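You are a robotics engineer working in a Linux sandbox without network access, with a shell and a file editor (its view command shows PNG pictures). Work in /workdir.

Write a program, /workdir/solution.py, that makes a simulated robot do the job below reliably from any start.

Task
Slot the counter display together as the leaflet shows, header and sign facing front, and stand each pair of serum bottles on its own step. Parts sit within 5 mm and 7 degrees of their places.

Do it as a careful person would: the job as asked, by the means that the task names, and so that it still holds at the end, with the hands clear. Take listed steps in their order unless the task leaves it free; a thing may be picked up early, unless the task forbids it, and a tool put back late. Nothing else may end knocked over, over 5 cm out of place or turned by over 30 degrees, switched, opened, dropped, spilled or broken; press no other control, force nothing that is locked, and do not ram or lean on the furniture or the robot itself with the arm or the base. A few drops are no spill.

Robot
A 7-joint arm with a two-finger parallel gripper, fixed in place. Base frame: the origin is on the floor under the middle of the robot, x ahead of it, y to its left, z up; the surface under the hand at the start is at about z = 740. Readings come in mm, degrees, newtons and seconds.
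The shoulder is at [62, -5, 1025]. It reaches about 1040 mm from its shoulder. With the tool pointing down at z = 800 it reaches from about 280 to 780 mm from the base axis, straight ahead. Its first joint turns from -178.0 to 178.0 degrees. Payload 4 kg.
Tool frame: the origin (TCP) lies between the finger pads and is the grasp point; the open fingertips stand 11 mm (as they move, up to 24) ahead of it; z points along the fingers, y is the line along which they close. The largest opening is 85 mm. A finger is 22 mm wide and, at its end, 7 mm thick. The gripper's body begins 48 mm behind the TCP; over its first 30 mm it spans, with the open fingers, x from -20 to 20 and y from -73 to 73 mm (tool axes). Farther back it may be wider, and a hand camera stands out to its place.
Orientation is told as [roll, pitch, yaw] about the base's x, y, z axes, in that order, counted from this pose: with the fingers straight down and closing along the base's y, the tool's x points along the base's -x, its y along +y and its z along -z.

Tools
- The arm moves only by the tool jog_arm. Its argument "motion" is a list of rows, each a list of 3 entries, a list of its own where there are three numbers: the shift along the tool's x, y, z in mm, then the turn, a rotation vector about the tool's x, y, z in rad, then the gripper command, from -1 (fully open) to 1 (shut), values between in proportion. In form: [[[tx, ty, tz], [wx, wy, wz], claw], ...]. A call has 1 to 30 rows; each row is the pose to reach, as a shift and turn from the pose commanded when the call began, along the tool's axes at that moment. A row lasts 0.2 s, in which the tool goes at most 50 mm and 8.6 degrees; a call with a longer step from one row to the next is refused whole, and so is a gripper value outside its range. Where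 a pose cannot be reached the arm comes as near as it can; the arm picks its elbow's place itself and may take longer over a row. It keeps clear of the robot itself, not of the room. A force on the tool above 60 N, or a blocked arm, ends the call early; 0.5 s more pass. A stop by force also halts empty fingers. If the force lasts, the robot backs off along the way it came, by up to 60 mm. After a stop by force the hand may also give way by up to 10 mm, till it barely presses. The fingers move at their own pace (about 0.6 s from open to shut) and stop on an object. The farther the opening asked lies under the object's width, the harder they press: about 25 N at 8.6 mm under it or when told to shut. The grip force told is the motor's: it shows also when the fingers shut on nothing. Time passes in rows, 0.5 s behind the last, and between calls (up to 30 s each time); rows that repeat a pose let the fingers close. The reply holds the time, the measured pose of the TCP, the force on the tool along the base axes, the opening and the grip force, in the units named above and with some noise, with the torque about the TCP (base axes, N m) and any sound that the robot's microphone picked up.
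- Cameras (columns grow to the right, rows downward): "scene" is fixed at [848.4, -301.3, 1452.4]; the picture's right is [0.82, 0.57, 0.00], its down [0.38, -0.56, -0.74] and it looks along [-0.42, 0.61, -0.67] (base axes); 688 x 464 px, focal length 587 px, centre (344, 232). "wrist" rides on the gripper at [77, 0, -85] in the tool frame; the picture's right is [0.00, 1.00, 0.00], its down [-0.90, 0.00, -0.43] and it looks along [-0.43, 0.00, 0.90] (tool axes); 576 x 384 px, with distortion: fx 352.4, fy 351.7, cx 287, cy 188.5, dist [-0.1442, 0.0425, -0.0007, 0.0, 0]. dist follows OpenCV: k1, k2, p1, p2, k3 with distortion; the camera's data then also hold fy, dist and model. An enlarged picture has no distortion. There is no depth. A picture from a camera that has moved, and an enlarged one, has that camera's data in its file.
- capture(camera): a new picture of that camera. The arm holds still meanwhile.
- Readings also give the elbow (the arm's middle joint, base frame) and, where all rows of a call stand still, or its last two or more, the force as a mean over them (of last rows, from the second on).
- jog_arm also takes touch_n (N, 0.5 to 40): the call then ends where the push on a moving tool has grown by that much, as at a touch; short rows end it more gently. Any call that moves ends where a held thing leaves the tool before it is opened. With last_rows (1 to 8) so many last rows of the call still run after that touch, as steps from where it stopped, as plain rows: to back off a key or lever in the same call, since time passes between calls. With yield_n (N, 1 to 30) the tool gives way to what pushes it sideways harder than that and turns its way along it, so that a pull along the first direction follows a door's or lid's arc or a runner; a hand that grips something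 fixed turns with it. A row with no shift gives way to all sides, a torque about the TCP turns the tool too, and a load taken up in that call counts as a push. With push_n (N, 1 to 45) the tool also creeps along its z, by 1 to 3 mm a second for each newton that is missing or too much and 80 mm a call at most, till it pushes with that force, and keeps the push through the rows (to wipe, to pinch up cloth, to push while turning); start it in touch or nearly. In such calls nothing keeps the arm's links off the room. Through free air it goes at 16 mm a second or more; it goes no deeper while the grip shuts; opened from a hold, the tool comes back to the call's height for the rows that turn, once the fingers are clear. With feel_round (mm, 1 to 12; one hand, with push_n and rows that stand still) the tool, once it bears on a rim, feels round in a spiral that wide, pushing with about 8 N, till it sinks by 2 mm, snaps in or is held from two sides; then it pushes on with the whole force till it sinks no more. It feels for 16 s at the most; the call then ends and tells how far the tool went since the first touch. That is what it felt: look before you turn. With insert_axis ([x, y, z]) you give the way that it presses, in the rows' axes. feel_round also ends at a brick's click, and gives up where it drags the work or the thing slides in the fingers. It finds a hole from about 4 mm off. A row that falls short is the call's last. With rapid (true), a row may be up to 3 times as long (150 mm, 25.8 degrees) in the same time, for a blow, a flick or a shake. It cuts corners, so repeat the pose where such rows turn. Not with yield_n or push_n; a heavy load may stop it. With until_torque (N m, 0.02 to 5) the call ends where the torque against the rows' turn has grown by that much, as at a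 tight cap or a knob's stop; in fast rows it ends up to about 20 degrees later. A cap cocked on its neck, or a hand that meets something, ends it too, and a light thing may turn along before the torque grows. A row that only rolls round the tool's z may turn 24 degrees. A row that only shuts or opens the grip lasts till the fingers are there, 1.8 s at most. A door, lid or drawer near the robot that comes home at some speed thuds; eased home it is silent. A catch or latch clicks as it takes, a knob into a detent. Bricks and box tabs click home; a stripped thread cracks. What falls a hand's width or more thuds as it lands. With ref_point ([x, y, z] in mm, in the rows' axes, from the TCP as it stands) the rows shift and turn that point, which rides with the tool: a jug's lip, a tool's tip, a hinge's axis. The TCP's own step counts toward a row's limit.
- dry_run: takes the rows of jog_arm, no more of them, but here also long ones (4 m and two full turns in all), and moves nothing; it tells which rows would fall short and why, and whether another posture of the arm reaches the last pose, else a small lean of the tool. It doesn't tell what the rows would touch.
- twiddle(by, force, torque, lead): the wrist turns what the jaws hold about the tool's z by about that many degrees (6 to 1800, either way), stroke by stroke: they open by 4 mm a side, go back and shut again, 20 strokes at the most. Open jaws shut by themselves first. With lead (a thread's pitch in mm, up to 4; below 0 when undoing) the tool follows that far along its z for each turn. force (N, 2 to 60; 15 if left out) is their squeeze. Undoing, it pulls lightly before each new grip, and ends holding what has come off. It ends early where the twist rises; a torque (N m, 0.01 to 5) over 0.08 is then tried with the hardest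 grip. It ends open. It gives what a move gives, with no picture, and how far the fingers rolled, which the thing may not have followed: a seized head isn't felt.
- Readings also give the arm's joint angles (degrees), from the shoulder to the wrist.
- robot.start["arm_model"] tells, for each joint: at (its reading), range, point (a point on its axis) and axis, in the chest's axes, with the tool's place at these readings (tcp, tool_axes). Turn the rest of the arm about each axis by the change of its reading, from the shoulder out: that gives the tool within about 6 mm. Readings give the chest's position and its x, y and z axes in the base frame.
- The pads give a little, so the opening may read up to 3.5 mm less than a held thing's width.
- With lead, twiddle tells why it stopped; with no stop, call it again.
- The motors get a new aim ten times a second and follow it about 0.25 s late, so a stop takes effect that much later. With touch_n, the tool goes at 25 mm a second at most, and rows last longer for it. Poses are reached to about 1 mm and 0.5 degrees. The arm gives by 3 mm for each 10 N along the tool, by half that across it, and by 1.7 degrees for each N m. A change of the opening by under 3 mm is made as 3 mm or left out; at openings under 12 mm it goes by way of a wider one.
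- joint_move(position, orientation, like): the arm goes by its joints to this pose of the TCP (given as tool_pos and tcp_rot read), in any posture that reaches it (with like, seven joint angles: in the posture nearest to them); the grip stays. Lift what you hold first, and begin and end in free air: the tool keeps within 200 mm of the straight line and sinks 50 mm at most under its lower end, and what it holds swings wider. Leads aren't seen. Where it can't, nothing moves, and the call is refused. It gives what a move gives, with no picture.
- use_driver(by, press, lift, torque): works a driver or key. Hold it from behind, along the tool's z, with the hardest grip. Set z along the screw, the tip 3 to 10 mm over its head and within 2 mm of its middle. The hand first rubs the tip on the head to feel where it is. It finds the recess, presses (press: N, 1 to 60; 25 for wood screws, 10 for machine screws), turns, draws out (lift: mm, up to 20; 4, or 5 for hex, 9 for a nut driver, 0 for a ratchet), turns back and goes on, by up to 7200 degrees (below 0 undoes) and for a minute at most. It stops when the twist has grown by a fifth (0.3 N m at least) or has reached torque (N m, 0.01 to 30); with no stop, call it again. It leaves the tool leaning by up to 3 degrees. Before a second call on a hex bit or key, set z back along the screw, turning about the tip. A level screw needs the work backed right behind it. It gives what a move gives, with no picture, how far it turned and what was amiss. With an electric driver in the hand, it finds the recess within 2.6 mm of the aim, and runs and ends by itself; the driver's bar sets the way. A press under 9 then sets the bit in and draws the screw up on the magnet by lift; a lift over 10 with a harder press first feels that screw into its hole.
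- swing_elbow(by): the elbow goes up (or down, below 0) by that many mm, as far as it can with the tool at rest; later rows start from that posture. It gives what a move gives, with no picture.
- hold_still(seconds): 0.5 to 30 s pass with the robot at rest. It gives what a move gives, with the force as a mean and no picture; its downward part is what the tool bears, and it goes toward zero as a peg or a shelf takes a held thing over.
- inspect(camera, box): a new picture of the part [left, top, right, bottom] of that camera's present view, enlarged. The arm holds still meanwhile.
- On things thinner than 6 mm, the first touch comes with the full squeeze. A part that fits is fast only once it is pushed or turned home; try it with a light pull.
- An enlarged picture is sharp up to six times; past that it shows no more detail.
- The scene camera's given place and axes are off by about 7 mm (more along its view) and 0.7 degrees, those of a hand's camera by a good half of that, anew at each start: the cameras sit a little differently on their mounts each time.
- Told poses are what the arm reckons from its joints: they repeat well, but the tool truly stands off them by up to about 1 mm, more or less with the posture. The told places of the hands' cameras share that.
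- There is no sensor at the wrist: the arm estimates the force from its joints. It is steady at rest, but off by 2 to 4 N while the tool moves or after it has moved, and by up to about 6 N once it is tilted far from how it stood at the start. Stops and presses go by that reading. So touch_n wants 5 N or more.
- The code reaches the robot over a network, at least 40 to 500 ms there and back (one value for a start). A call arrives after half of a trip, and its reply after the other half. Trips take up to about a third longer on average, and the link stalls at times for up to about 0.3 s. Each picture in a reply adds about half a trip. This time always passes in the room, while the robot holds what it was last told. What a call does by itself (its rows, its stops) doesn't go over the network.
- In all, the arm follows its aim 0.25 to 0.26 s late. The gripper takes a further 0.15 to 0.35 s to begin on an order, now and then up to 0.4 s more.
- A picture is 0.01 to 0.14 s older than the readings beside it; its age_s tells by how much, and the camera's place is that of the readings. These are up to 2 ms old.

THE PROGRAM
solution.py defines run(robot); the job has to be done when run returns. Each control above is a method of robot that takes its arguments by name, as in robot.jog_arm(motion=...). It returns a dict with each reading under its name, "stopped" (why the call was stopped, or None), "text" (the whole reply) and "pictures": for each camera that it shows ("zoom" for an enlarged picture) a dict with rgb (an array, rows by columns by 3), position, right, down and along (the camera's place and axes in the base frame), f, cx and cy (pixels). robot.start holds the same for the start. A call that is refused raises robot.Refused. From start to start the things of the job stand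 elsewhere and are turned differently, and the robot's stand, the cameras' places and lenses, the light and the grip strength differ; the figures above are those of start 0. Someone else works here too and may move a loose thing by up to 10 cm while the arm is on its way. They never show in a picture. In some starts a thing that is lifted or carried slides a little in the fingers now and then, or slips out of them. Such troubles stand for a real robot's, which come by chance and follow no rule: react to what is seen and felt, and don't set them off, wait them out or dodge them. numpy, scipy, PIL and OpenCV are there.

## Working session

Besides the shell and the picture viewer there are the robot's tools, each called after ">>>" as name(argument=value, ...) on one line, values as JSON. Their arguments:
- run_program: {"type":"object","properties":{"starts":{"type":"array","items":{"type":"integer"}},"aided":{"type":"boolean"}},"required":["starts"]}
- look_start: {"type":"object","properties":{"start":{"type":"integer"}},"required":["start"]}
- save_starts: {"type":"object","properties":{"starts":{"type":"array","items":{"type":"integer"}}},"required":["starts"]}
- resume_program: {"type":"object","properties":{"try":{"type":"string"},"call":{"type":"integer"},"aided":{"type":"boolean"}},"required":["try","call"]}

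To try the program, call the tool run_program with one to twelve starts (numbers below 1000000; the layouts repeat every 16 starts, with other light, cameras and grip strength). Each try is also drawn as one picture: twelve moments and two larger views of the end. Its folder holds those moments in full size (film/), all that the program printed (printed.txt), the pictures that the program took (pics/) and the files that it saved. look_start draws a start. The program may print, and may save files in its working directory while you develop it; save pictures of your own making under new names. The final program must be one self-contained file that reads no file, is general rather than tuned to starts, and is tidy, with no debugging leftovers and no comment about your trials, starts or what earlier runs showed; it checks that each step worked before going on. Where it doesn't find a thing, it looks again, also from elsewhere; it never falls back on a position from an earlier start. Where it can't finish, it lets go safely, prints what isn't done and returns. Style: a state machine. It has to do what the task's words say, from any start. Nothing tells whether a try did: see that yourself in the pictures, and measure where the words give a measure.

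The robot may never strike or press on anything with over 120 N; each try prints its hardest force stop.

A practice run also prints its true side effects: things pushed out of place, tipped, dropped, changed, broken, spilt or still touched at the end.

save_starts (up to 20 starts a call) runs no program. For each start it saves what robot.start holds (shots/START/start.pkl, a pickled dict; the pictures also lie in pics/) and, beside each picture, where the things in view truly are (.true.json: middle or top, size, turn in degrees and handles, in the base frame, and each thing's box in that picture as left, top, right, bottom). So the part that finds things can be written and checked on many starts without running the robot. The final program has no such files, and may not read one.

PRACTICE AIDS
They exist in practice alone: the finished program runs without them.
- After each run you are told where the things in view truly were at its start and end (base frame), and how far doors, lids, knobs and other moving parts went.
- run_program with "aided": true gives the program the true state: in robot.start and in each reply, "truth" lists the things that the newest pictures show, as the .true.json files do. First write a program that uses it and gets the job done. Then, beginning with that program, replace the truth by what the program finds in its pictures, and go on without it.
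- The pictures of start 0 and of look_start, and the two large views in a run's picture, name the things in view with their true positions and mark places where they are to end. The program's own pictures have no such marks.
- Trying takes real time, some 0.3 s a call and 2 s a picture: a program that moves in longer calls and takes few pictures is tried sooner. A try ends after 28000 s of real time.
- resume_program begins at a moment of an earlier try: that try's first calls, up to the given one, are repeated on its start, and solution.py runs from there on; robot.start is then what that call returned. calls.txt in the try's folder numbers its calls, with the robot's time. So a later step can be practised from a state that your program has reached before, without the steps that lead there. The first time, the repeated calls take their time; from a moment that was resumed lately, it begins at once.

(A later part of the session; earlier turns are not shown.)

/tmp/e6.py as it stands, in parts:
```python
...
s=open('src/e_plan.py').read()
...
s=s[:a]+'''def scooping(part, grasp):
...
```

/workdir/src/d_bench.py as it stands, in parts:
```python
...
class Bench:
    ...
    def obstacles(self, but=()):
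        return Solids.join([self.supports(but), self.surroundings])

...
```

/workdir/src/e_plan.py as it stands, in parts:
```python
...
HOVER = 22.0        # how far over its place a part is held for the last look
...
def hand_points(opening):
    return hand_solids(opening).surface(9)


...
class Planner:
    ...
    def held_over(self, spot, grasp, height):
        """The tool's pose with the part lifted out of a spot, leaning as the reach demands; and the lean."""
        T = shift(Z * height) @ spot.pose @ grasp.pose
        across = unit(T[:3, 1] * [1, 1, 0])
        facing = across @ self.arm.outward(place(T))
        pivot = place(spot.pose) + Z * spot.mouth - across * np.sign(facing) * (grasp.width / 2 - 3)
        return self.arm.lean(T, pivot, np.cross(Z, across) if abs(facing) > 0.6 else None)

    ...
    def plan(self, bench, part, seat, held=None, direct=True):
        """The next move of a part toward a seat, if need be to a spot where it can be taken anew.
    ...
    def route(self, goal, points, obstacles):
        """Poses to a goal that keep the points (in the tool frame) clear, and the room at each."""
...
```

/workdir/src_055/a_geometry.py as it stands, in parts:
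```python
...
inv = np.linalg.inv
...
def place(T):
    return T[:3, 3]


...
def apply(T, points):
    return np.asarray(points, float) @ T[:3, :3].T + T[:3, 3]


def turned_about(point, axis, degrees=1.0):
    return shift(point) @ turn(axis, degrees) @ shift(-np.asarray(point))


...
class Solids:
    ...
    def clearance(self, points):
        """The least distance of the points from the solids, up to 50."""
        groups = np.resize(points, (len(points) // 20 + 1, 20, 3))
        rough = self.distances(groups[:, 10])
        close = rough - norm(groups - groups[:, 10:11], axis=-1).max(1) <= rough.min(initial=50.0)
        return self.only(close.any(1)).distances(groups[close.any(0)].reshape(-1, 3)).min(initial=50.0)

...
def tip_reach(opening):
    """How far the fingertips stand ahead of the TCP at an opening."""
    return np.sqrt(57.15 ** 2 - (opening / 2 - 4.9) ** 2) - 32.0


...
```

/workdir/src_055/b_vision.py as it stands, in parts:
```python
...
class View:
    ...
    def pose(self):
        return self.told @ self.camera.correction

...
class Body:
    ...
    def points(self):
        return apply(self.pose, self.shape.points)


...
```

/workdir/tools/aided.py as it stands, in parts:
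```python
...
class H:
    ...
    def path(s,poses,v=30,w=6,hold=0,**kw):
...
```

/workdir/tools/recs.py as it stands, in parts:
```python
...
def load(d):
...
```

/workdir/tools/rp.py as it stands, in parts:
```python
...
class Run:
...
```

```bash
cd /workdir && python - <<'E'
import pickle,numpy as np
rec=pickle.load(open('runs/066_start918/calls.pkl','rb'))
for i in list(range(172,182))+list(range(228,246)):
    n,k,r=rec[i]
    if r is None: print(i,n,'refused'); continue
    m=k.get('motion')
    print(i,n,len(m) if m else '',{a:b for a,b in k.items() if a!='motion' and a!='box'},r['clock'],r['tool_pos'],r['tcp_rot'],'F',r['ft_force'],'w',r['width'],str(r['stopped'])[:60], 'elbow',r.get('elbow'))
E
ls runs/066_start918/film runs/066_start918/pics | head -40; cat tools/rp.py
```

```text
172 jog_arm 4 {} 294.8 [388.0, 303.6, 1063.7] [-19.7, 0.0, 135.1] F [-3.3, 2.7, -0.4] w 0.0 None elbow [90.0, 28.1, 1444.0]
173 jog_arm 30 {} 301.5 [391.1, 678.7, 907.5] [10.9, 1.3, -36.2] F [-3.0, 1.3, 0.8] w 0.0 None elbow [249.0, 334.0, 1197.2]
174 jog_arm 2 {} 302.6 [390.5, 677.4, 828.3] [6.4, 0.9, -36.4] F [-4.1, 1.8, -1.1] w 0.0 None elbow [254.9, 356.0, 1137.1]
runs/066_start918/film:
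00_0s.png
01_27s.png
02_79s.png
03_106s.png
04_135s.png
05_174s.png
06_234s.png
07_311s.png
08_445s.png
09_577s.png
10_809s.png
11_947s.png

runs/066_start918/pics:
200_zoom.json
200_zoom.png
205_wrist.json
205_wrist.png
206_zoom.json
206_zoom.png
215_wrist.json
215_wrist.png
217_wrist.json
217_wrist.png
219_wrist.json
219_wrist.png
220_zoom.json
220_zoom.png
221_zoom.json
221_zoom.png
225_wrist.json
225_wrist.png
226_zoom.json
226_zoom.png
235_wrist.json
235_wrist.png
237_wrist.json
237_wrist.png
239_wrist.json
"""Offline replay helpers: r=Run('013_start4'); job=r.job(call[,state]); r.view(job,call)."""
import sys,glob,pickle,types,time,os
sys.path.insert(0,'/workdir/tools'); import build
S=types.ModuleType('S'); sys.modules['S']=S; exec(compile(build.source(True),'/workdir/solution.py','exec'),S.__dict__)
globals().update({k:v for k,v in S.__dict__.items() if not k.startswith('__')})
from PIL import Image
np.set_printoptions(suppress=True,precision=2,linewidth=170)
class Diverged(Exception): pass
class Run:
    Refused=type('Refused',(Exception,),{})
    def __init__(s,name):
        s.d=glob.glob(f'/workdir/runs/{name}*')[0] if '_' not in name else f'/workdir/runs/{name}'
        s.rec=pickle.load(open(s.d+'/calls.pkl','rb')); s.n=0
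        s.snaps=pickle.load(open(s.d+'/snaps.pkl','rb')) if os.path.exists(s.d+'/snaps.pkl') else []
        fs=sorted(glob.glob(s.d+'/pics/*.png'),key=lambda f:int(os.path.basename(f).split('_')[0]))
        calls=[n for n,c in enumerate(s.rec) if n and c[2] and c[2]['pictures']]
        s.files={n:[f] for n,f in zip(calls[::-1],fs[::-1])}; s.files[0]=fs[:2]
        s.start=s.reply(0)
    def reply(s,n):
        r=dict(s.rec[n][2]); P={}
        for k,p in r['pictures'].items():
            f=[q for q in s.files.get(n,[]) if q.endswith(k+'.png')]
            P[k]={**p,'rgb':np.array(Image.open(f[0]).convert('RGB')) if f else np.full((464,688,3) if k=='scene' else (384,576,3),128,np.uint8)}
        r['pictures']=P; return r
    def take(s,kind):
        """next recorded reply of this kind; moves may be split differently"""
        if kind=='jog_arm':
            if s.n+1<len(s.rec) and s.rec[s.n+1][0]==kind: s.n+=1
            return s.reply(max(k for k in range(s.n+1) if s.rec[k][0] in('jog_arm','start')))
        s.n+=1
        while s.rec[s.n][0]=='jog_arm': s.n+=1; s.cur.arm.reading=s.reply(s.n-1)
        if s.rec[s.n][0]!=kind: raise Diverged((s.n,kind))
        return s.reply(s.n)
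    def jog_arm(s,**k): return s.take('jog_arm')
    def capture(s,**k): return s.take('capture')
    def inspect(s,**k): return s.take('inspect')
    def job(s,call=0,state=None):
        job=s.cur=Job(s); s.n=call
        if call or state: restore(job,[q for q in s.snaps if q[0]==call and state in(None,q[1])][0][2])
        return job
    def view(s,job,n):
        job.arm.reading=s.reply(max(k for k in range(n+1) if s.rec[k][0] in('jog_arm','start') and s.rec[k][2]))
        (k,p),=s.reply(n)['pictures'].items()
        return job.eyes.view(p,'wrist' if k=='wrist' else 'scene')
    def truth(s,n): return s.rec[n][2].get('truth')
def overlay(view,bodies,others=Solids(),s=1,hand=True):
    im=cv2.resize(np.clip(view.image*view.camera.gains*1.2,0,255).astype(np.uint8),None,fx=s,fy=s,interpolation=cv2.INTER_CUBIC)
    if hand:
        cs,_=cv2.findContours(cv2.resize((~view.clear[CUT]).astype(np.uint8),None,fx=s,fy=s),cv2.RETR_LIST,cv2.CHAIN_APPROX_NONE); cv2.drawContours(im,cs,-1,(255,0,255),1)
    for b in bodies:
        m=match_edges(b.shape,b.pose,view,Solids.join([others]+[o.solids for o in bodies if o is not b]),1.2)
        if m is None: continue
        ok=(m[4]>.25)&(abs(m[2])<.5+2*m[3])
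        for p,o in zip(view.project(m[0]),ok): cv2.circle(im,tuple(np.round(((p+.5)*s-.5)*16).astype(int)),14,(0,255,0) if o else (255,0,0),-1,cv2.LINE_AA,4)
    return im
def sheet(ims,cols,name='a'):
    w=max(i.shape[1] for i in ims);h=max(i.shape[0] for i in ims); M=Image.new('RGB',(w*cols,h*((len(ims)+cols-1)//cols)))
    for k,i in enumerate(ims): M.paste(Image.fromarray(i),(w*(k%cols),h*(k//cols)))
    M.save(f'/workdir/view/{name}.png')Traceback (most recent call last):
  File "<stdin>", line 7, in <module>
KeyError: 'clock'
```

```bash
cd /workdir && python - <<'E'
import pickle,numpy as np
rec=pickle.load(open('runs/066_start918/calls.pkl','rb'))
for i in list(range(172,182))+list(range(228,246)):
    n,k,r=rec[i]
    if r is None: print(i,n,'refused'); continue
    if 'tool_pos' not in r: print(i,n); continue
    m=k.get('motion')
    print(i,n,len(m) if m else '',{a:b for a,b in k.items() if a!='motion' and a!='box'},r.get('clock'),r['tool_pos'],r['tcp_rot'],'F',r['ft_force'],'w',r['width'],str(r['stopped'])[:60], 'J',r.get('joint angles'))
print(rec[179][2]['text'][:900])
print(rec[243][2]['text'][:900])
print(rec[242][2]['text'][:900])
E
```

```text
172 jog_arm 4 {} 294.8 [388.0, 303.6, 1063.7] [-19.7, 0.0, 135.1] F [-3.3, 2.7, -0.4] w 0.0 None J [50.3, 5.4, 9.3, 101.0, -2.7, 54.0, -84.8]
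173 jog_arm 30 {} 301.5 [391.1, 678.7, 907.5] [10.9, 1.3, -36.2] F [-3.0, 1.3, 0.8] w 0.0 None J [61.3, 66.1, -17.1, 22.4, 17.0, 81.5, 75.8]
174 jog_arm 2 {} 302.6 [390.5, 677.4, 828.3] [6.4, 0.9, -36.4] F [-4.1, 1.8, -1.1] w 0.0 None J [62.1, 74.9, -16.5, 16.2, 16.5, 83.1, 76.9]
175 capture
176 inspect
177 jog_arm 5 {'touch_n': 9.0} 306.4 [392.9, 683.1, 778.3] [6.4, 0.7, -36.5] F [-3.3, -0.6, -0.7] w 0.0 stopped in row 5: the force on the tool changed by as much a J [62.3, 79.0, -16.0, 15.7, 16.6, 79.5, 76.8]
178 jog_arm 13 {'push_n': 9.0} 309.5 [355.8, 725.2, 777.9] [10.7, 0.1, -36.4] F [2.0, -3.7, 7.4] w 0.0 None J [67.4, 80.3, -14.6, 13.1, 17.5, 76.8, 72.4]
179 jog_arm 4 {} 310.9 [344.8, 717.3, 816.7] [10.0, 0.3, -36.2] F [-1.6, 2.6, -0.9] w 0.0 None J [67.2, 75.2, -14.9, 17.9, 17.2, 77.9, 71.7]
180 jog_arm 3 {} 312.1 [344.8, 717.6, 816.7] [10.0, 0.3, -36.2] F [-1.4, 2.6, -0.6] w 0.0 None J [67.3, 75.3, -14.9, 17.7, 17.2, 77.9, 71.7]
181 jog_arm 3 {'touch_n': 18.0} 313.9 [345.4, 717.8, 847.2] [10.7, 0.5, -36.2] F [-2.0, 2.7, -1.9] w 0.0 None J [67.3, 73.4, -14.9, 16.5, 17.0, 80.3, 72.0]
228 jog_arm 4 {} 485.7 [388.0, 303.3, 1064.5] [-19.7, 0.1, 134.9] F [-1.8, 0.9, 0.2] w 27.2 None J [45.2, 5.4, 3.6, 100.8, -1.6, 54.1, -86.0]
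229 jog_arm 30 {} 493.1 [277.4, 762.3, 884.1] [40.1, 0.7, -35.9] F [-2.7, 0.9, -0.3] w 27.2 None J [73.9, 53.9, -13.3, 66.7, 53.4, 32.3, 26.1]
230 capture
231 inspect
232 jog_arm 4 {} 495.8 [250.6, 726.0, 808.5] [40.0, 0.6, -35.9] F [-1.6, 1.8, -2.2] w 27.2 None J [82.5, 55.0, 0.5, 79.5, 62.8, 19.0, 5.7]
233 jog_arm 5 {'touch_n': 9.0} 498.3 [268.7, 753.1, 772.0] [39.9, 0.7, -35.9] F [-1.9, 2.6, 0.5] w 27.2 None J [80.2, 61.5, -1.1, 71.9, 61.9, 19.4, 8.7]
234 jog_arm 1 {} 499.1 [268.5, 753.1, 771.9] [40.4, 0.4, -35.9] F [-1.5, 2.3, -0.6] w 27.2 None J [81.1, 61.5, 0.2, 72.2, 62.5, 18.8, 7.4]
235 jog_arm 1 {} 499.9 [268.2, 752.7, 771.7] [40.0, 0.7, -35.9] F [-2.3, 3.9, -1.5] w 27.2 None J [80.4, 61.5, -0.9, 72.1, 62.1, 19.2, 8.3]
236 jog_arm 1 {} 500.7 [269.2, 753.2, 772.9] [39.8, 0.4, -35.9] F [-3.0, 3.8, -1.0] w 27.2 None J [79.9, 61.5, -1.8, 71.5, 61.6, 20.1, 9.6]
237 jog_arm 3 {} 502.6 [274.2, 760.2, 772.4] [39.9, 0.8, -35.9] F [0.0, 2.4, -0.6] w 27.2 None J [79.0, 62.4, -2.9, 69.7, 61.0, 20.6, 11.1]
238 jog_arm 4 {} 504.4 [273.8, 760.5, 773.8] [40.4, 0.5, -35.8] F [-1.2, 1.9, 2.0] w 10.4 None J [79.6, 62.3, -1.8, 70.0, 61.6, 20.1, 10.0]
239 jog_arm 17 {} 508.4 [296.4, 790.3, 840.5] [39.6, 0.8, -36.0] F [-2.3, 1.4, -2.7] w 6.4 None J [72.7, 61.6, -14.9, 58.3, 53.7, 32.8, 28.9]
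240 jog_arm 4 {} 510.5 [296.4, 790.3, 840.2] [39.7, 0.8, -36.0] F [-2.5, 1.2, -2.0] w 6.4 None J [72.7, 61.6, -14.8, 58.4, 53.7, 32.7, 28.8]
241 jog_arm 4 {} 511.9 [292.9, 787.0, 859.1] [40.1, 0.6, -36.0] F [-2.2, 0.9, -2.1] w 6.4 None J [72.9, 59.6, -15.0, 59.4, 53.5, 33.7, 29.0]
242 jog_arm 30 {} 518.6 [374.9, 596.2, 968.0] [43.1, 16.4, -96.4] F [-2.6, 4.5, 2.6] w 6.4 None J [81.8, 43.0, 3.4, 74.9, 50.6, 55.4, -30.2]
243 jog_arm 30 {} 525.1 [457.8, 395.6, 962.6] [61.6, 50.5, -143.5] F [-3.2, 1.3, -2.0] w 0.0 stopped in row 30: the held thing left the tool; the command J [90.1, 55.9, 27.9, 80.9, 49.5, 74.6, -91.1]
244 jog_arm 3 {} 526.3 [457.7, 395.7, 962.5] [61.6, 50.4, -143.5] F [-3.2, 1.3, -2.2] w 0.0 None J [90.1, 55.9, 27.9, 80.8, 49.5, 74.7, -91.0]
245 jog_arm 3 {'touch_n': 18.0} 528.1 [457.5, 395.6, 992.9] [61.5, 50.5, -143.6] F [-2.2, 1.5, -1.6] w 0.0 None J [90.3, 53.0, 28.3, 80.3, 49.9, 76.3, -88.2]
clock: 310.9
tool_pos: [344.8, 717.3, 816.7]
tcp_rot: [10.0, 0.3, -36.2]
ft_force: [-1.6, 2.6, -0.9]
wrist_torque: [-0.28, -0.22, -0.11]
width: 0.0
grasp_force: 29.8
joint angles: [67.2, 75.2, -14.9, 17.9, 17.2, 77.9, 71.7]
elbow: [221.9, 373.2, 1133.9]
joints allow a turn about the tool's z of: [250.0, -100.0]
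chest position: [-0.0, 0.1, 1024.8]
chest axes: [[1.0, 0.0, 0.0], [0.0, 1.0, 0.0], [0.0, 0.0, 1.0]]
clock: 525.1
tool_pos: [457.8, 395.6, 962.6]
tcp_rot: [61.6, 50.5, -143.5]
ft_force: [-3.2, 1.3, -2.0]
wrist_torque: [-0.45, -0.2, -0.02]
width: 0.0
grasp_force: 28.8
joint angles: [90.1, 55.9, 27.9, 80.9, 49.5, 74.6, -91.1]
elbow: [64.9, 350.0, 1258.2]
joints allow a turn about the tool's z of: [110.0, -280.0]
chest position: [-0.0, 0.1, 1024.8]
chest axes: [[1.0, 0.0001, 0.0], [-0.0001, 1.0, 0.0], [0.0, 0.0, 1.0]]
heard: thud, thud
stopped in row 30: the held thing left the tool; the commanded pose is now the measured one
clock: 518.6
tool_pos: [374.9, 596.2, 968.0]
tcp_rot: [43.1, 16.4, -96.4]
ft_force: [-2.6, 4.5, 2.6]
wrist_torque: [-0.65, -0.54, -0.36]
width: 6.4
grasp_force: 35.8
joint angles: [81.8, 43.0, 3.4, 74.9, 50.6, 55.4, -30.2]
elbow: [107.1, 282.9, 1332.0]
joints allow a turn about the tool's z of: [180.0, -210.0]
chest position: [-0.1, 0.1, 1024.8]
chest axes: [[1.0, 0.0, 0.0001], [0.0, 1.0, 0.0], [-0.0001, 0.0, 1.0]]
```

```bash
cd /workdir && cat src/d_bench.py
```

```text
from c_arm import *


# ------------------------------------------------------------------ where things are

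BOARD_LEVEL = 748.0
BOARD = (-380, 380), (-200, 120)        # round the plinth's middle
GROUND = Solids.join([Solids.box(*BOARD, (-8, 0)), Solids.box((-900, 900), (-260, 900), (-200, -8))])
# The room that is left to the leaflet and to what may stand on the table to both sides.
SURROUNDINGS = Solids.join([Solids.box((-360, 380), (0, 200), (0, 320)).at(shift(0, 135, 0) @ turn(X, -30)),
                            Solids.box((-900, -560), (-240, 900), (-8, 130)),
                            Solids.box((560, 900), (-240, 900), (-8, 130))])
LOOSELY = 12, 10                        # how far off a part may be that is still in its seat
ON_BOARD = (4, 4, 0, 0, 0, 1)           # how far a rack may be off
STOCK = {STEP: 3, SIDE: 2, HEADER: 1, SIGN: 1, **{bottle: 2 for bottle in BOTTLES}}


@dataclass(eq=False)
class Spot:
    """A pose in which a part can rest, and how it goes in or comes out there."""
    shape: Shape
    pose: np.ndarray
    depth: float        # the lift that frees the part
    mouth: float        # the height over the part's middle about which it may lean
    lean: float         # the most that it may lean meanwhile
    name: str = ""      # of a seat in the display
    on: tuple = ()      # the seats of the parts that carry it
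    base: Body = None   # the rack or plinth in whose slot it lies

    @property
    def risk(self):
        """The cost of setting a part down here: a plate that stands free may topple."""
        return 2.0 if self.shape in RACKS and self.base is None else 0.0

    def leeway(self, lean):
        """How far over this spot a part may come to a stop and be let go; a leaning header binds in its forks."""
        if not self.name:
            return 6.0 if self.base else 8.0
        binds = FORK_TOP - FORK_FLOOR - 4 - 2 / np.tan(np.radians(lean + 0.1))
        return 2.4 + 1.2 * max(binds, 0) * (self.shape is HEADER)


def make_seats():
    """The parts' places in the plinth's frame, in the leaflet's order."""
    side_z = SIDE_SLOT_FLOOR + 76
    sides = tuple(Spot(SIDE, shift(x, SIDE_Y, side_z), 20, -58, 2, name + " side")
                  for x, name in ((SIDE_X, "right"), (-SIDE_X, "left")))
    steps = [Spot(STEP, shift(0, SIDE_Y + y, side_z + z - 3), 52, 3, 12.5, name + " step", sides)
             for (y, z), name in zip(TREADS, ("front", "middle", "top"))]
    header = Spot(HEADER, shift(0, SIDE_Y + FORK_Y, side_z + FORK_FLOOR + 32.5), 47, -9, 21, "header", sides)
    bottles = [Spot(bottle, step.pose @ shift(x, 0, RECESS_FLOOR + 34), 6, -31, 2, f"{name} {bottle.name}", (step,))
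               for step, bottle in zip(steps[::-1], BOTTLES[::-1])
               for x, name in ((-RECESS_X, "left"), (RECESS_X, "right"))]
    sign = Spot(SIGN, shift(0, SIGN_Y, SIGN_SLOT_FLOOR + 21), 14, -9, 2, "sign")
    return [*sides, *steps, header, *bottles, sign]


SEATS = make_seats()
# The turns in which a plate can stand in a slot that runs along x.
STANDS = {SIDE: [turn(Z, 90), turn(Z, 90) @ turn(X, -90)],
          HEADER: [turn(Y, spin) for spin in (0, 90, -90)],
          SIGN: [turn(Y, spin) for spin in (0, 90, -90, 180)]}
PLINTH_SLOTS = {SIDE: [shift(x, SIDE_Y, SIDE_SLOT_FLOOR) @ turn(Z, 90) for x in (-SIDE_X, SIDE_X)],
                SIGN: [shift(0, SIGN_Y, SIGN_SLOT_FLOOR)]}


def standing(shape, foot, attitude):
    """The pose in which a part, turned to an attitude, has its lowest edge or face at a foot."""
    points = apply(attitude, shape.points)
    lowest = points[points[:, 2] < points[:, 2].min() + 0.5]
    middle = (lowest.min(0) + lowest.max(0)) / 2
    return foot @ shift(-middle[0], -middle[1], -points[:, 2].min()) @ attitude


def nearest_twin(shape, pose, like):
    return max((pose @ twin for twin in shape.twins), key=lambda T: (T[:3, :3] * like[:3, :3]).sum())


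def misfit(shape, pose, wanted):
    """The shift (along wanted's axes) and the angle between two poses of a part."""
    turned = norm(offset(wanted, nearest_twin(shape, pose, wanted))[3:])
    return offset(wanted, pose)[:3], angle(pose[:3, 2], wanted[:3, 2]) if shape.round else turned


def convincing(shape, fit, plainly=0.0):
    """Whether the pictures show the part where the fit has it."""
    return fit.seen > (25 if shape.round else 50) and fit.support > shape.proof + plainly * (1 - shape.proof)


def together(fits):
    seen = sum(fit.seen for fit in fits)
    return Fit(fits[0].pose, seen, sum(fit.seen * fit.support for fit in fits) / max(seen, 1))


def grid(frame, xs, ys, spacing):
    return apply(frame, np.mgrid[xs[0]:xs[1]:spacing, ys[0]:ys[1]:spacing, 0:1].reshape(3, -1).T)


def upside_down(sign, views, others):
    """Whether the plainest picture shows the lettering in the half of the sign that was taken for the lower."""
    halves = [grid(sign.pose @ shift(0, -2, 0) @ turn(X, 90), (-20, 21), zs, 1.5) for zs in ((4, 13), (-13, -4))]

    def redness(view, points):
        at = view.project(points)
        return tint(view.rgb(at))[0][view.holds(at, 2) & ~Solids.join([view.hand, others]).hide(view.eye, points, 0.5)]

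    pairs = [[redness(view, points) for points in halves] for view in views
             if angle(view.eye - place(sign.pose), -sign.pose[:3, 1]) < 85]
    contrasts = [upper.mean() - lower.mean() for upper, lower in pairs if min(len(upper), len(lower)) > 20]
    return max(contrasts, key=abs, default=0) > 0.12


class Bench:
    """The plinth, the parts that have been found and the things that they stand on."""

    def __init__(self, plinth_pose):
        self.plinth = Body(PLINTH, plinth_pose)
        self.frame = plinth_pose @ shift(0, 0, -13)     # on the board, where the plinth first stood
        self.surroundings = SURROUNDINGS.at(self.frame)
        self.parts = []
        self.homes = []                                 # where parts stood at first
        self.racks = []
        self.traces = {}                                # for each shape, the poses near which a part was lost
        self.refusals = set()                           # slots' bases and the shapes that didn't go in there

    @property
    def level(self):
        return place(self.frame)[2]

    @property
    def bodies(self):
        return [self.plinth, *self.parts]

    def solids(self, but=()):
        return Solids.join(body.solids for body in self.bodies + self.racks if body not in but)

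    def supports(self, but=()):
        """All that a part may rest on."""
        return Solids.join([self.solids(but), GROUND.at(self.frame)])

    def obstacles(self, but=()):
        return Solids.join([self.supports(but), self.surroundings])

    def note_homes(self):
        """Keeps the parts' first places as spots to set them down at, and the racks there."""
        self.homes = [Body(part.shape, part.pose) for part in self.parts]
        for part in self.parts:
            if part.shape in RACKS:
                along = np.cross(part.pose[:3, :3] @ part.shape.normal, Z)
                pose = shift(*place(part.pose)[:2], self.level + 6) @ turn(Z, heading(along))
                self.racks.append(Body(RACKS[part.shape], pose))

    def at_home(self, part):
        return any(norm(place(part.pose) - place(home.pose)) < 6 for home in self.homes)

    def lose(self, part):
        """Forgets where a part is, but not where it was."""
        self.parts.remove(part)
        self.traces[part.shape] = [part.pose]

    def missing(self):
        return [shape for shape, count in STOCK.items()
                for _ in range(count - sum(part.shape is shape for part in self.parts))]

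    # -------------------------------------------------------------- seats and other spots

    def seat_pose(self, seat):
        return self.plinth.pose @ seat.pose

    def occupant(self, seat, shifted, turned):
        """The part that sits in a seat, off by less than a shift and a turn, if any."""
        for part in self.parts:
            if part.shape is seat.shape:
                by, degrees = misfit(part.shape, part.pose, self.seat_pose(seat))
                if norm(by) < shifted and degrees < turned:
                    return part
        return None

    def goal(self, seat):
        """A seat as a spot on the bench, following the parts that carry it."""
        pose = self.seat_pose(seat)
        mouth = apply(pose, Z * seat.mouth)
        drift = np.zeros(3)
        for below in seat.on:
            part, nominal = self.occupant(below, *LOOSELY), self.seat_pose(below)
            if part:
                drift += apply(nearest_twin(part.shape, part.pose, nominal) @ inv(nominal), mouth) - mouth
        return replace(seat, pose=shift(drift / max(len(seat.on), 1)) @ pose, base=self.plinth)

    def over_plinth(self, body):
        return (np.abs(apply(inv(self.plinth.pose), place(body.pose))[:2]) < (100, 111)).all()

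    def mounted(self):
        """The plinth and the parts that stand on it."""
        return [body for body in self.bodies if self.over_plinth(body)]

    def spot_of(self, body):
        """How a part comes out of where it rests."""
        shape, pose = body.shape, body.pose
        bottom = body.points[:, 2].min() - place(pose)[2]
        for seat in SEATS:
            by, degrees = misfit(shape, pose, self.seat_pose(seat))
            if seat.shape is shape and norm(by) < 25 and degrees < 25:
                return Spot(shape, pose, seat.depth, seat.mouth, seat.lean + 2)
        if shape in RACKS and abs(pose[2, :3] @ shape.normal) < 0.3:
            return Spot(shape, pose, 20 if self.over_plinth(body) else 13, bottom + 8, 9)
        return Spot(shape, pose, 3, bottom, 15 if shape is STEP and pose[2, 2] > 0.97 else 3)

    def unhooking(self, part):
        """The turns that bring a step level when it hangs aslant on another part by its upper notch."""
        tilt = angle(part.pose[:3, 2], Z)
        if part.shape is not STEP or not 7 < tilt < 70:
            return []
        notch = apply(part.pose, (SIDE_X * np.sign(part.pose[2, 0]), 0, -6))
        if self.solids([part]).clearance(notch[None]) > 3:
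            return []
        axis = unit(np.cross(part.pose[:3, 2], Z))
        return [turned_about(notch, axis, degrees) for degrees in np.linspace(0, tilt, 8)[1:]]

    def slots(self, shape):
        """The slots that take a plate: each as its base and a frame on its floor."""
        slots = [(rack, rack.pose @ shift(0, 0, -6)) for rack in self.racks
                 if rack.shape is not RACKS[SIGN] or shape is SIGN]
        slots += [(self.plinth, self.plinth.pose @ floor) for floor in PLINTH_SLOTS.get(shape, ())]
        return [(base, floor) for base, floor in slots if (base, shape) not in self.refusals]

    def clearings(self, part, attitude, near):
        """Up to two poses of a part, turned to an attitude, where the board has room for it."""
        taken = np.concatenate([body.points for body in self.bodies + self.racks if body is not part])
        pose = standing(part.shape, UPRIGHT, attitude)
        spots = grid(UPRIGHT, *BOARD, 15)
        prints = (spots[:, None] + apply(pose, part.shape.points[::len(part.shape.points) // 50]))[..., :2]
        room = KDTree(apply(inv(self.frame), taken)[:, :2]).query(prints, distance_upper_bound=60)[0].min(1)
        within = (np.abs(prints - np.mean(BOARD, 1)) < np.ptp(BOARD, axis=1) / 2).all((1, 2))
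        inland = prints[..., 1].min(1) - BOARD[1][0] + 10
        worth = np.minimum(room, inland).clip(None, 60) - 0.08 * norm(apply(self.frame, spots) - near, axis=1)
        poses, free = [], within & (room > 12)
        while free.any() and len(poses) < 2:
            best = spots[free][worth[free].argmax()]
            free &= norm(spots - best, axis=1) > 200
            poses.append(self.frame @ shift(best) @ pose)
        return poses

    def stages(self, part, near, anyhow):
        """Free spots to set a part down at; anyhow includes those in other attitudes."""
        shape = part.shape
        if shape in RACKS:
            places = [(base, standing(shape, floor @ flip, stand)) for base, floor in self.slots(shape)
                      for flip in (UPRIGHT, HALF_TURN) for stand in STANDS[shape][:None if anyhow else 1]]
        else:
            places = [(None, home.pose) for home in self.homes if home.shape is shape]
        if anyhow and shape is not SIGN:
            places += [(None, pose) for rest in STANDS.get(shape, [UPRIGHT]) + shape.rests[1:]
                       for yaw in range(0, shape.headings(rest), 45)
                       for pose in self.clearings(part, turn(Z, yaw) @ rest, near)]
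        bodies = [(base, Body(shape, pose)) for base, pose in places]
        return [replace(self.spot_of(body), lean=2, base=base) for base, body in bodies
                if self.solids([part, base]).clearance(body.points) > 5]

    def slides(self, part):
        """The straight shifts, short ones first, in which a lying part meets nothing and doesn't tip off the board."""
        def outside(move):
            middle = apply(inv(self.frame) @ move, part.points.mean(0))[:2]
            return np.abs(middle - np.mean(BOARD, 1)) - np.ptp(BOARD, axis=1) / 2

        bounds = [(solids, min(solids.clearance(part.points), 0) - 2)
                  for solids in (self.solids([part]), self.surroundings, GROUND.at(self.frame))]
        moves = []
        for yaw in range(0, 360, 30):
            for distance in range(20, 261, 20):
                move = shift((self.frame @ turn(Z, yaw))[:3, 0] * distance)
                if ((outside(move) > np.maximum(outside(np.eye(4)) + 3, -25)).any()
                        or any(solids.clearance(apply(move, part.points)) < least for solids, least in bounds)):
                    break
                moves.append(move)
        return sorted(moves, key=lambda move: norm(place(move)))

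    # -------------------------------------------------------------- keeping track

    def follow_up(self, views, extra=(), reaches=(7, 4, *NEAR)):
        """Fits all that is known to new pictures and takes over what they bear out.

        extra holds the Plays of bodies that may have moved farther than the rest.
        Returns each body's Fit.
        """
        special = [play.bodies[0] for play in extra]
        mounted = self.mounted()
        bodies = self.bodies + [body for body in special if body not in self.bodies]
        plays = [Play(mounted, (6, 6, 1, 0.05, 0.05, 2)), *extra]
        for part in self.parts:
            if part not in special:
                give, tilt = 0.6 if part in mounted else 2.5, 0.8 if part.shape in RACKS else 0.2
                plays.append(Play([part], (give, give, 0.4, tilt, tilt, give / 2)))
        fixed = {view.camera: (1, 1, 1, 0.08, 0.08, 0.08) for view in views if not view.camera.on_hand}
        mounts = {camera: camera.correction for camera in fixed}
        fits = dict(zip(bodies, refine(bodies, views, plays, reaches, self.solids(bodies), fixed)))
        for camera, mount in mounts.items():
            camera.correction = mount
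        display = together([fits[body] for body in mounted])
        for body, fit in fits.items():
            riding = body in mounted and body not in special
            if convincing(PLINTH, display) if riding else convincing(body.shape, fit):
                body.pose = fit.pose
        return {**fits, self.plinth: display}

    def relocate(self, views):
        """Looks for the plinth round where it was and moves what stands on it along; True if found."""
        mounted, best = self.mounted(), None
        spots = grid(self.plinth.pose @ shift(0, 0, -13), (-130, 130), (-130, 130), 8)
        for seed in search(PLINTH, views, resting_poses(PLINTH, views, spots)):
            for facing in (UPRIGHT, HALF_TURN):
                move = seed.pose @ facing @ inv(self.plinth.pose)
                moved = [Body(body.shape, move @ body.pose) for body in mounted]
                fits = refine(moved, views, [Play(moved, RESTING)], FAR)
                if best is None or together(fits).merit > together(best).merit:
                    best = fits
        found = best is not None and convincing(PLINTH, together(best))
        if found:
            self.follow_board(levelled(best[0].pose, 0) @ inv(levelled(self.plinth.pose, 0)), views)
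            adopt(mounted, best)
        return found

    def follow_board(self, move, views):
        """Moves the board and all that is on it as the plinth has moved, if the racks show that it went along."""
        merits = []
        for T in (np.eye(4), move):
            racks = [Body(rack.shape, T @ rack.pose) for rack in self.racks]
            merits.append(together(refine(racks, views, [Play(racks, ON_BOARD)], FAR[2:])).merit if racks else 0)
        if merits[1] > merits[0]:
            self.frame = move @ self.frame
            for body in self.bodies + self.racks + self.homes:
                body.pose = move @ body.pose

    def find_rack(self, rack, views, held):
        """Looks for a rack round where it was, since the board may have been pushed along."""
        others = Solids.join([self.solids([rack]), held.solids])
        fits = [fit_one(rack.shape, rack.pose @ shift(x, y, 0), views, ON_BOARD, others, FAR[2:])
                for x, y in product((-8, 0, 8), repeat=2)]
        best = max(fits, key=lambda fit: fit.merit)
        if convincing(rack.shape, best):
            rack.pose = best.pose

    def recount(self, views, plainly=0.0):
        """Checks every part against the pictures and looks for the missing; True if all are found.

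        A missing part has to show by so much more plainly than one that is where it was.
        """
        if not convincing(PLINTH, self.follow_up(views)[self.plinth]):
            self.relocate(views)
        for shape in dict.fromkeys(self.missing()):
            self.find(shape, views, plainly)
        fits = self.follow_up(views, reaches=NEAR)
        gone = [part for part in self.parts if fits[part].seen > 150 and not convincing(part.shape, fits[part])]
        for part in gone:
            self.lose(part)
        for shape in dict.fromkeys(self.missing() if gone else ()):
            self.find(shape, views, plainly)
        for part in self.parts:
            self.read(part, views)
        return not self.missing()

    def read(self, part, views):
        """Tells the sign's top from its bottom, which its outline leaves open."""
        if part.shape is SIGN and upside_down(part, views, self.solids([part])):
            part.pose = part.pose @ turn(Y, 180)

    def floor(self, shape, back):
        """Places on and beside the board, up to so far back, where a part may rest."""
        small = shape.round or shape is SIGN
        return grid(self.frame, (-520, 520), (-260 if small else -205, back), 5 if small else 7)

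    def find_upright(self, shape, views):
        """Looks for the parts of a shape that stand on the board."""
        poses = resting_poses(shape, views, self.floor(shape, 150))
        self.admit(shape, search(shape, views, poses, self.solids(), False, 14, STOCK[shape]), views, RESTING)

    def find(self, shape, views, plainly):
        """Looks for the missing parts of a shape, however they stand, lie or lean."""
        masked = [view.without(self.bodies + self.racks) for view in views]
        traces = self.traces.get(shape, [])
        spots = np.r_[self.floor(shape, 220), grid(self.plinth.pose @ shift(0, 0, 13), (-100, 100), (-111, 111), 6)]
        spaces = [(self.frame, np.mgrid[-520:520:8, -260:260:8, 0:230:8])]
        spaces += [(levelled(pose, self.level), np.mgrid[-80:81:8, -80:81:8, 0:81:8]) for pose in traces[:1]]
        guesses = [resting_poses(shape, masked, spots, rest) for rest in shape.rests]
        guesses += [resting_poses(shape, masked, spots[norm((spots - place(pose))[:, :2], axis=1) < 130])
                    for pose in traces[:1]]
        guesses += [loose_poses(shape, masked, apply(frame, np.moveaxis(space, 0, -1)), 8, colour)
                    for frame, space in spaces for colour in {shape.colour, shape.back}]
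        likely = [self.seat_pose(seat) for seat in SEATS if seat.shape is shape] + traces
        fits = [fit_one(shape, pose, views, (5,) * 6, self.solids(), FAR[1:]) for pose in likely]
        for poses in guesses:
            fits += search(shape, masked, poses, self.solids(), True, 5, self.missing().count(shape))
        if shape is SIGN and traces:    # till its lettering shows, it is taken to have turned as little as it can
            fits = [fit if fit.pose[:3, 0] @ traces[0][:3, 0] > 0 else replace(fit, pose=fit.pose @ turn(Y, 180))
                    for fit in fits]
        self.admit(shape, fits, views, (2,) * 6, plainly)

    def admit(self, shape, fits, views, freedom, plainly=0.0):
        """Takes up the best of these fits that show plainly and rest on something without cutting into it."""
        for fit in sorted(fits, key=lambda fit: -fit.merit):
            if shape in self.missing():
                fit = fit_one(shape, fit.pose, views, freedom, self.solids(), NEAR[1:])
                part = Body(shape, fit.pose)
                if (convincing(shape, fit, plainly) and fit.least > shape.proof / 2
                        and self.obstacles().clearance(part.points) < 6
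                        and self.surroundings.distances(part.points).min(0).max() > 0
                        and self.supports([self.plinth]).clearance(part.points) > (-9.5 if shape.round else -3.5)
                        and self.solids().clearance(part.solids.poses[:, :3, 3]) > 0):
                    self.parts.append(part)


def adopt(bodies, fits):
    for body, fit in zip(bodies, fits):
        body.pose = fit.pose


def balance_on_plinth(views, plinth_pose):
    """Takes a camera's colour cast from the plinth's bare top."""
    patch = grid(plinth_pose @ shift(0, 0, 13), (-55, 56), (-80, 100), 10)
    pixels = []
    for view in views:
        at = view.project(patch)
        pixels.append(view.rgb(at)[view.holds(at, 2) & ~view.hand.hide(view.eye, patch, 5)] / view.camera.gains)
    if sum(map(len, pixels)) > 30:
        views[0].camera.balance(np.concatenate(pixels), PLINTH_RGB)


def find_plinth(view):
    """The plinth's rough pose from one picture, or None."""
    spots = grid(shift(0, 0, BOARD_LEVEL), (-400, 1000), (-1000, 1000), 10)
    fits = search(PLINTH, [view], resting_poses(PLINTH, [view], spots))
    fits = [fit_one(PLINTH, fit.pose, [view], (20, 20, 10, 1, 1, 20), reaches=FAR) for fit in fits]
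    best = max(fits, key=lambda fit: fit.merit, default=None)
    return best.pose if best and best.seen > 450 and best.support > 0.5 else None


def take_stock(views, rough):
    """Corrects the wrist camera on the plinth and finds the parts; None if it isn't the plinth."""
    camera, mount = views[0].camera, (4, 4, 6, 0.5, 0.5, 0.5)
    camera.correction = np.eye(4)
    spots = grid(shift(*place(rough)[:2], BOARD_LEVEL), (-120, 120), (-120, 120), 8)
    seeds = [(fit, np.eye(4)) for fit in search(PLINTH, views, resting_poses(PLINTH, views, spots))]
    for _ in range(3):
        trials = []
        for (seed, camera.correction), facing in product(seeds, (UPRIGHT, HALF_TURN)):
            body = Body(PLINTH, levelled(seed.pose, BOARD_LEVEL + 13) @ facing)
            plays = [Play([body], (20, 20, 3, 0, 0, 20))]
            trials.append((refine([body], views, plays, (14, *FAR), cameras={camera: mount})[0], camera.correction))
        seeds = sorted(trials, key=lambda trial: -trial[0].merit)[:1]
    if not seeds or seeds[0][0].support < 0.55:
        return None
    fit, camera.correction = seeds[0]
    balance_on_plinth(views, fit.pose)
    bench = Bench(fit.pose)
    for shape in STOCK:
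        bench.find_upright(shape, views)
    bodies = bench.bodies
    plays = [Play([body], (5, 5, 0.2, 0, 0, 5)) for body in bodies] + [Play(bodies, (0, 0, 3, 0, 0, 0))]
    adopt(bodies, refine(bodies, views, plays, NEAR, cameras={camera: mount}))
    bench.frame = bench.plinth.pose @ shift(0, 0, -13)
    bench.note_homes()
    return bench


def correct_scene_camera(bench, views):
    """Lines the scene camera up with the things whose poses the wrist camera has measured."""
    camera, racks = views[0].camera, bench.solids(bench.bodies)
    trials = []
    for tilt in [(0, 0), (0.7, 0.7), (0.7, -0.7), (-0.7, 0.7), (-0.7, -0.7)]:
        camera.correction = turn([*tilt, 0])
        fits = refine(bench.bodies, views, [], (20, 14, *FAR), racks, {camera: (7, 7, 10, 0.8, 0.8, 0.8)})
        trials.append((sum(fit.merit for fit in fits), camera.correction))
    camera.correction = max(trials, key=lambda trial: trial[0])[1]
    balance_on_plinth(views, bench.plinth.pose)
```

```bash
cd /workdir && export PYTHONPATH=tools:$PYTHONPATH && python - <<'E'
from rp import *
r=Run('066_start918')
print([(s[0],s[1]) for s in r.snaps][10:22])
job=r.job(241,'carry'); job.arm.reading=r.rec[241][2]
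t=job.plan.target; part=job.plan.part
print('grasp in part frame',place(job.held.pose), job.held.pose[:3,2], job.held.scoop)
pts=np.r_[hand_points(round(job.arm.width)),apply(inv(job.held.pose),part.shape.points)]
obs=job.bench.obstacles()
poses,rooms=job.planner.route(job.planner.held_over(t,job.held,t.depth+HOVER)[0],pts,obs)
com=apply(inv(job.held.pose),part.shape.points.mean(0)); pads=Z*(tip_reach(6)-3)
print('com in tool',com)
for T,room in zip(poses,rooms):
    g=T[:3,:3].T@(-Z)
    arm=(com-pads); a0=np.degrees(np.arctan2(arm[0],arm[2])); a1=np.degrees(np.arctan2(g[0],g[2]))
    H=T@turned_about(pads,Y,a1-a0)@inv(job.held.pose)
    print(np.round(place(T)),'room',round(room,1),'swing',round(a1-a0),'g in plane',round(np.hypot(g[0],g[2]),2),'hang room',round(obs.clearance(apply(H,part.shape.points)),1))
E
```

```text
[(216, 'recover'), (218, 'search'), (227, 'choose'), (227, 'approach'), (231, 'grasp'), (240, 'lift'), (241, 'carry'), (243, 'recover'), (245, 'search'), (264, 'choose'), (264, 'search'), (283, 'choose')]
grasp in part frame [-86.     0.   -71.62] [0. 0. 1.] 50
com in tool [-86.    -0.    71.82]
[293. 787. 874.] room -59.2 swing 59 g in plane 0.77 hang room -36.1
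[293. 787. 889.] room -51.6 swing 59 g in plane 0.77 hang room -36.7
[293. 787. 904.] room -44.0 swing 59 g in plane 0.77 hang room -37.3
[293. 787. 918.] room -36.4 swing 58 g in plane 0.77 hang room -38.0
[293. 787. 933.] room -28.7 swing 58 g in plane 0.77 hang room -38.7
[293. 787. 948.] room -21.1 swing 58 g in plane 0.77 hang room -39.5
[293. 787. 963.] room -13.5 swing 58 g in plane 0.77 hang room -40.2
[298. 776. 966.] room -3.7 swing 56 g in plane 0.77 hang room -51.2
[303. 762. 966.] room 6.8 swing 54 g in plane 0.77 hang room -52.3
[309. 748. 966.] room 17.0 swing 53 g in plane 0.78 hang room -57.1
[315. 735. 966.] room 24.4 swing 51 g in plane 0.78 hang room -58.7
[321. 721. 966.] room 31.9 swing 50 g in plane 0.78 hang room -51.3
[327. 707. 966.] room 39.5 swing 49 g in plane 0.78 hang room -42.0
[333. 694. 966.] room 33.4 swing 47 g in plane 0.79 hang room -32.1
[338. 680. 966.] room 21.1 swing 46 g in plane 0.79 hang room -21.5
[344. 666. 966.] room 11.8 swing 45 g in plane 0.79 hang room -10.3
[350. 653. 966.] room 0.8 swing 44 g in plane 0.78 hang room 1.6
[356. 639. 966.] room -0.8 swing 43 g in plane 0.78 hang room 13.0
[362. 625. 966.] room -5.8 swing 41 g in plane 0.78 hang room 17.1
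[367. 612. 966.] room -5.8 swing 40 g in plane 0.77 hang room 3.7
[373. 598. 966.] room -5.6 swing 38 g in plane 0.76 hang room -2.9
[379. 584. 966.] room -5.9 swing 36 g in plane 0.76 hang room -6.0
[385. 571. 966.] room -5.8 swing 34 g in plane 0.75 hang room -5.9
[391. 557. 966.] room -6.0 swing 32 g in plane 0.74 hang room -5.8
[396. 543. 966.] room -5.9 swing 29 g in plane 0.73 hang room -5.8
[402. 530. 966.] room -5.4 swing 26 g in plane 0.73 hang room -5.9
[408. 516. 966.] room -2.4 swing 23 g in plane 0.73 hang room -5.5
[414. 503. 966.] room 0.7 swing 19 g in plane 0.73 hang room -5.9
[420. 489. 966.] room 2.8 swing 15 g in plane 0.73 hang room -5.2
[425. 475. 966.] room 6.4 swing 11 g in plane 0.73 hang room -3.7
[431. 462. 966.] room 6.6 swing 7 g in plane 0.74 hang room -0.1
[437. 448. 966.] room 8.2 swing 3 g in plane 0.76 hang room 4.4
[443. 434. 966.] room 9.5 swing 0 g in plane 0.77 hang room 9.7
[449. 421. 966.] room 7.7 swing -4 g in plane 0.79 hang room 13.0
[454. 407. 966.] room 11.4 swing -7 g in plane 0.81 hang room 15.1
[460. 393. 966.] room 13.5 swing -10 g in plane 0.84 hang room 13.9
[466. 380. 966.] room 17.6 swing -13 g in plane 0.86 hang room 12.8
[472. 366. 966.] room 15.4 swing -15 g in plane 0.88 hang room 12.9
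[478. 352. 966.] room 15.2 swing -18 g in plane 0.9 hang room 15.2
[483. 339. 966.] room 15.3 swing -20 g in plane 0.92 hang room 16.8
[489. 325. 966.] room 14.9 swing -22 g in plane 0.94 hang room 12.4
[495. 311. 966.] room 13.9 swing -23 g in plane 0.96 hang room 7.6
[501. 298. 966.] room 12.3 swing -25 g in plane 0.97 hang room 4.0
[507. 284. 966.] room 21.2 swing -26 g in plane 0.98 hang room 2.7
[513. 270. 966.] room 32.1 swing -28 g in plane 0.99 hang room 6.4
[518. 257. 966.] room 33.2 swing -29 g in plane 1.0 hang room 12.3
[524. 243. 966.] room 35.0 swing -30 g in plane 1.0 hang room 10.8
```

```bash
cd /workdir && python - <<'E'
import pickle,numpy as np
for d in ('066_start918','067_start909'):
  rec=pickle.load(open(f'runs/{d}/calls.pkl','rb'))
  for i,(n,k,r) in enumerate(rec):
    if r and k.get('push_n'):
        for j in (i-1,i,i+1):
            n,k,r=rec[j]; print(d[:3],j,len(k['motion']),r['tool_pos'],r['tcp_rot'],'F',r['ft_force'],str(r['stopped'])[:50], np.round(k['motion'][-1][0],1))
        print()
E
python - <<'E'
from PIL import Image
import glob,os
fs=sorted(glob.glob('/workdir/runs/067_start909/pics/*.png'),key=lambda f:int(os.path.basename(f).split('_')[0]))
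print([os.path.basename(f) for f in fs[-62:-25]])
E
```

```text
066 177 5 [392.9, 683.1, 778.3] [6.4, 0.7, -36.5] F [-3.3, -0.6, -0.7] stopped in row 5: the force on the tool changed by [ 0.5  0.7 58.5]
066 178 13 [355.8, 725.2, 777.9] [10.7, 0.1, -36.4] F [2.0, -3.7, 7.4] None [59.3  7.1  2. ]
066 179 4 [344.8, 717.3, 816.7] [10.0, 0.3, -36.2] F [-1.6, 2.6, -0.9] None [ -0.  -0. -50.]

066 195 6 [392.0, 683.3, 778.2] [-6.5, -0.5, 143.7] F [-2.5, 0.2, 0.9] stopped in row 6: the force on the tool changed by [-0.3  0.6 61.1]
066 196 13 [354.4, 724.3, 778.2] [-10.1, -0.2, 143.8] F [1.9, -2.5, 7.3] None [-59.3  -7.4   1.8]
066 197 4 [343.9, 717.6, 818.3] [-10.3, -0.6, 143.8] F [-2.5, 1.1, -0.3] None [  0.1   0.3 -50. ]

066 214 5 [339.9, 721.9, 778.7] [8.9, 0.7, -36.3] F [-1.9, 1.5, 1.0] stopped in row 5: the force on the tool changed by [-0.4  1.1 59.3]
066 215 13 [300.6, 763.8, 778.3] [14.3, 0.5, -36.6] F [1.2, -1.2, 8.5] None [59.3  6.7  2.5]
066 216 4 [290.8, 753.3, 818.0] [13.8, 0.7, -36.5] F [-2.5, -0.2, -1.0] None [ -0.   0. -50.]

067 560 5 [158.2, 613.6, 779.1] [-12.1, 0.8, -42.4] F [0.5, -0.4, 2.3] stopped in row 5: the force on the tool changed by [ 0.9 -0.5 57.6]
067 561 5 [146.2, 626.5, 778.7] [-11.8, 0.6, -42.5] F [5.5, -2.2, 8.0] None [20.   1.   0.1]
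067 562 4 [150.3, 634.4, 823.2] [-12.3, 0.8, -42.2] F [0.1, 0.3, -0.6] None [  0.   0. -50.]

067 604 6 [157.6, 609.2, 779.2] [-13.8, 0.1, -44.9] F [1.1, 0.4, 2.1] stopped in row 6: the force on the tool changed by [-0.5 -0.  60.9]
067 605 5 [146.1, 623.2, 778.8] [-13.5, 0.0, -45.0] F [5.0, -2.8, 8.9] None [20.   0.1  0. ]
067 606 4 [151.2, 631.3, 823.6] [-13.9, 0.0, -44.9] F [0.9, 1.6, -0.5] None [ -0.  -0. -50.]

['602_zoom.png', '607_wrist.png', '608_zoom.png', '614_wrist.png', '616_wrist.png', '618_wrist.png', '619_zoom.png', '620_zoom.png', '623_wrist.png', '624_zoom.png', '631_wrist.png', '642_wrist.png', '644_wrist.png', '646_wrist.png', '647_zoom.png', '648_zoom.png', '653_wrist.png', '654_zoom.png', '660_wrist.png', '662_wrist.png', '664_wrist.png', '665_zoom.png', '666_zoom.png', '668_wrist.png', '670_wrist.png', '672_wrist.png']
```

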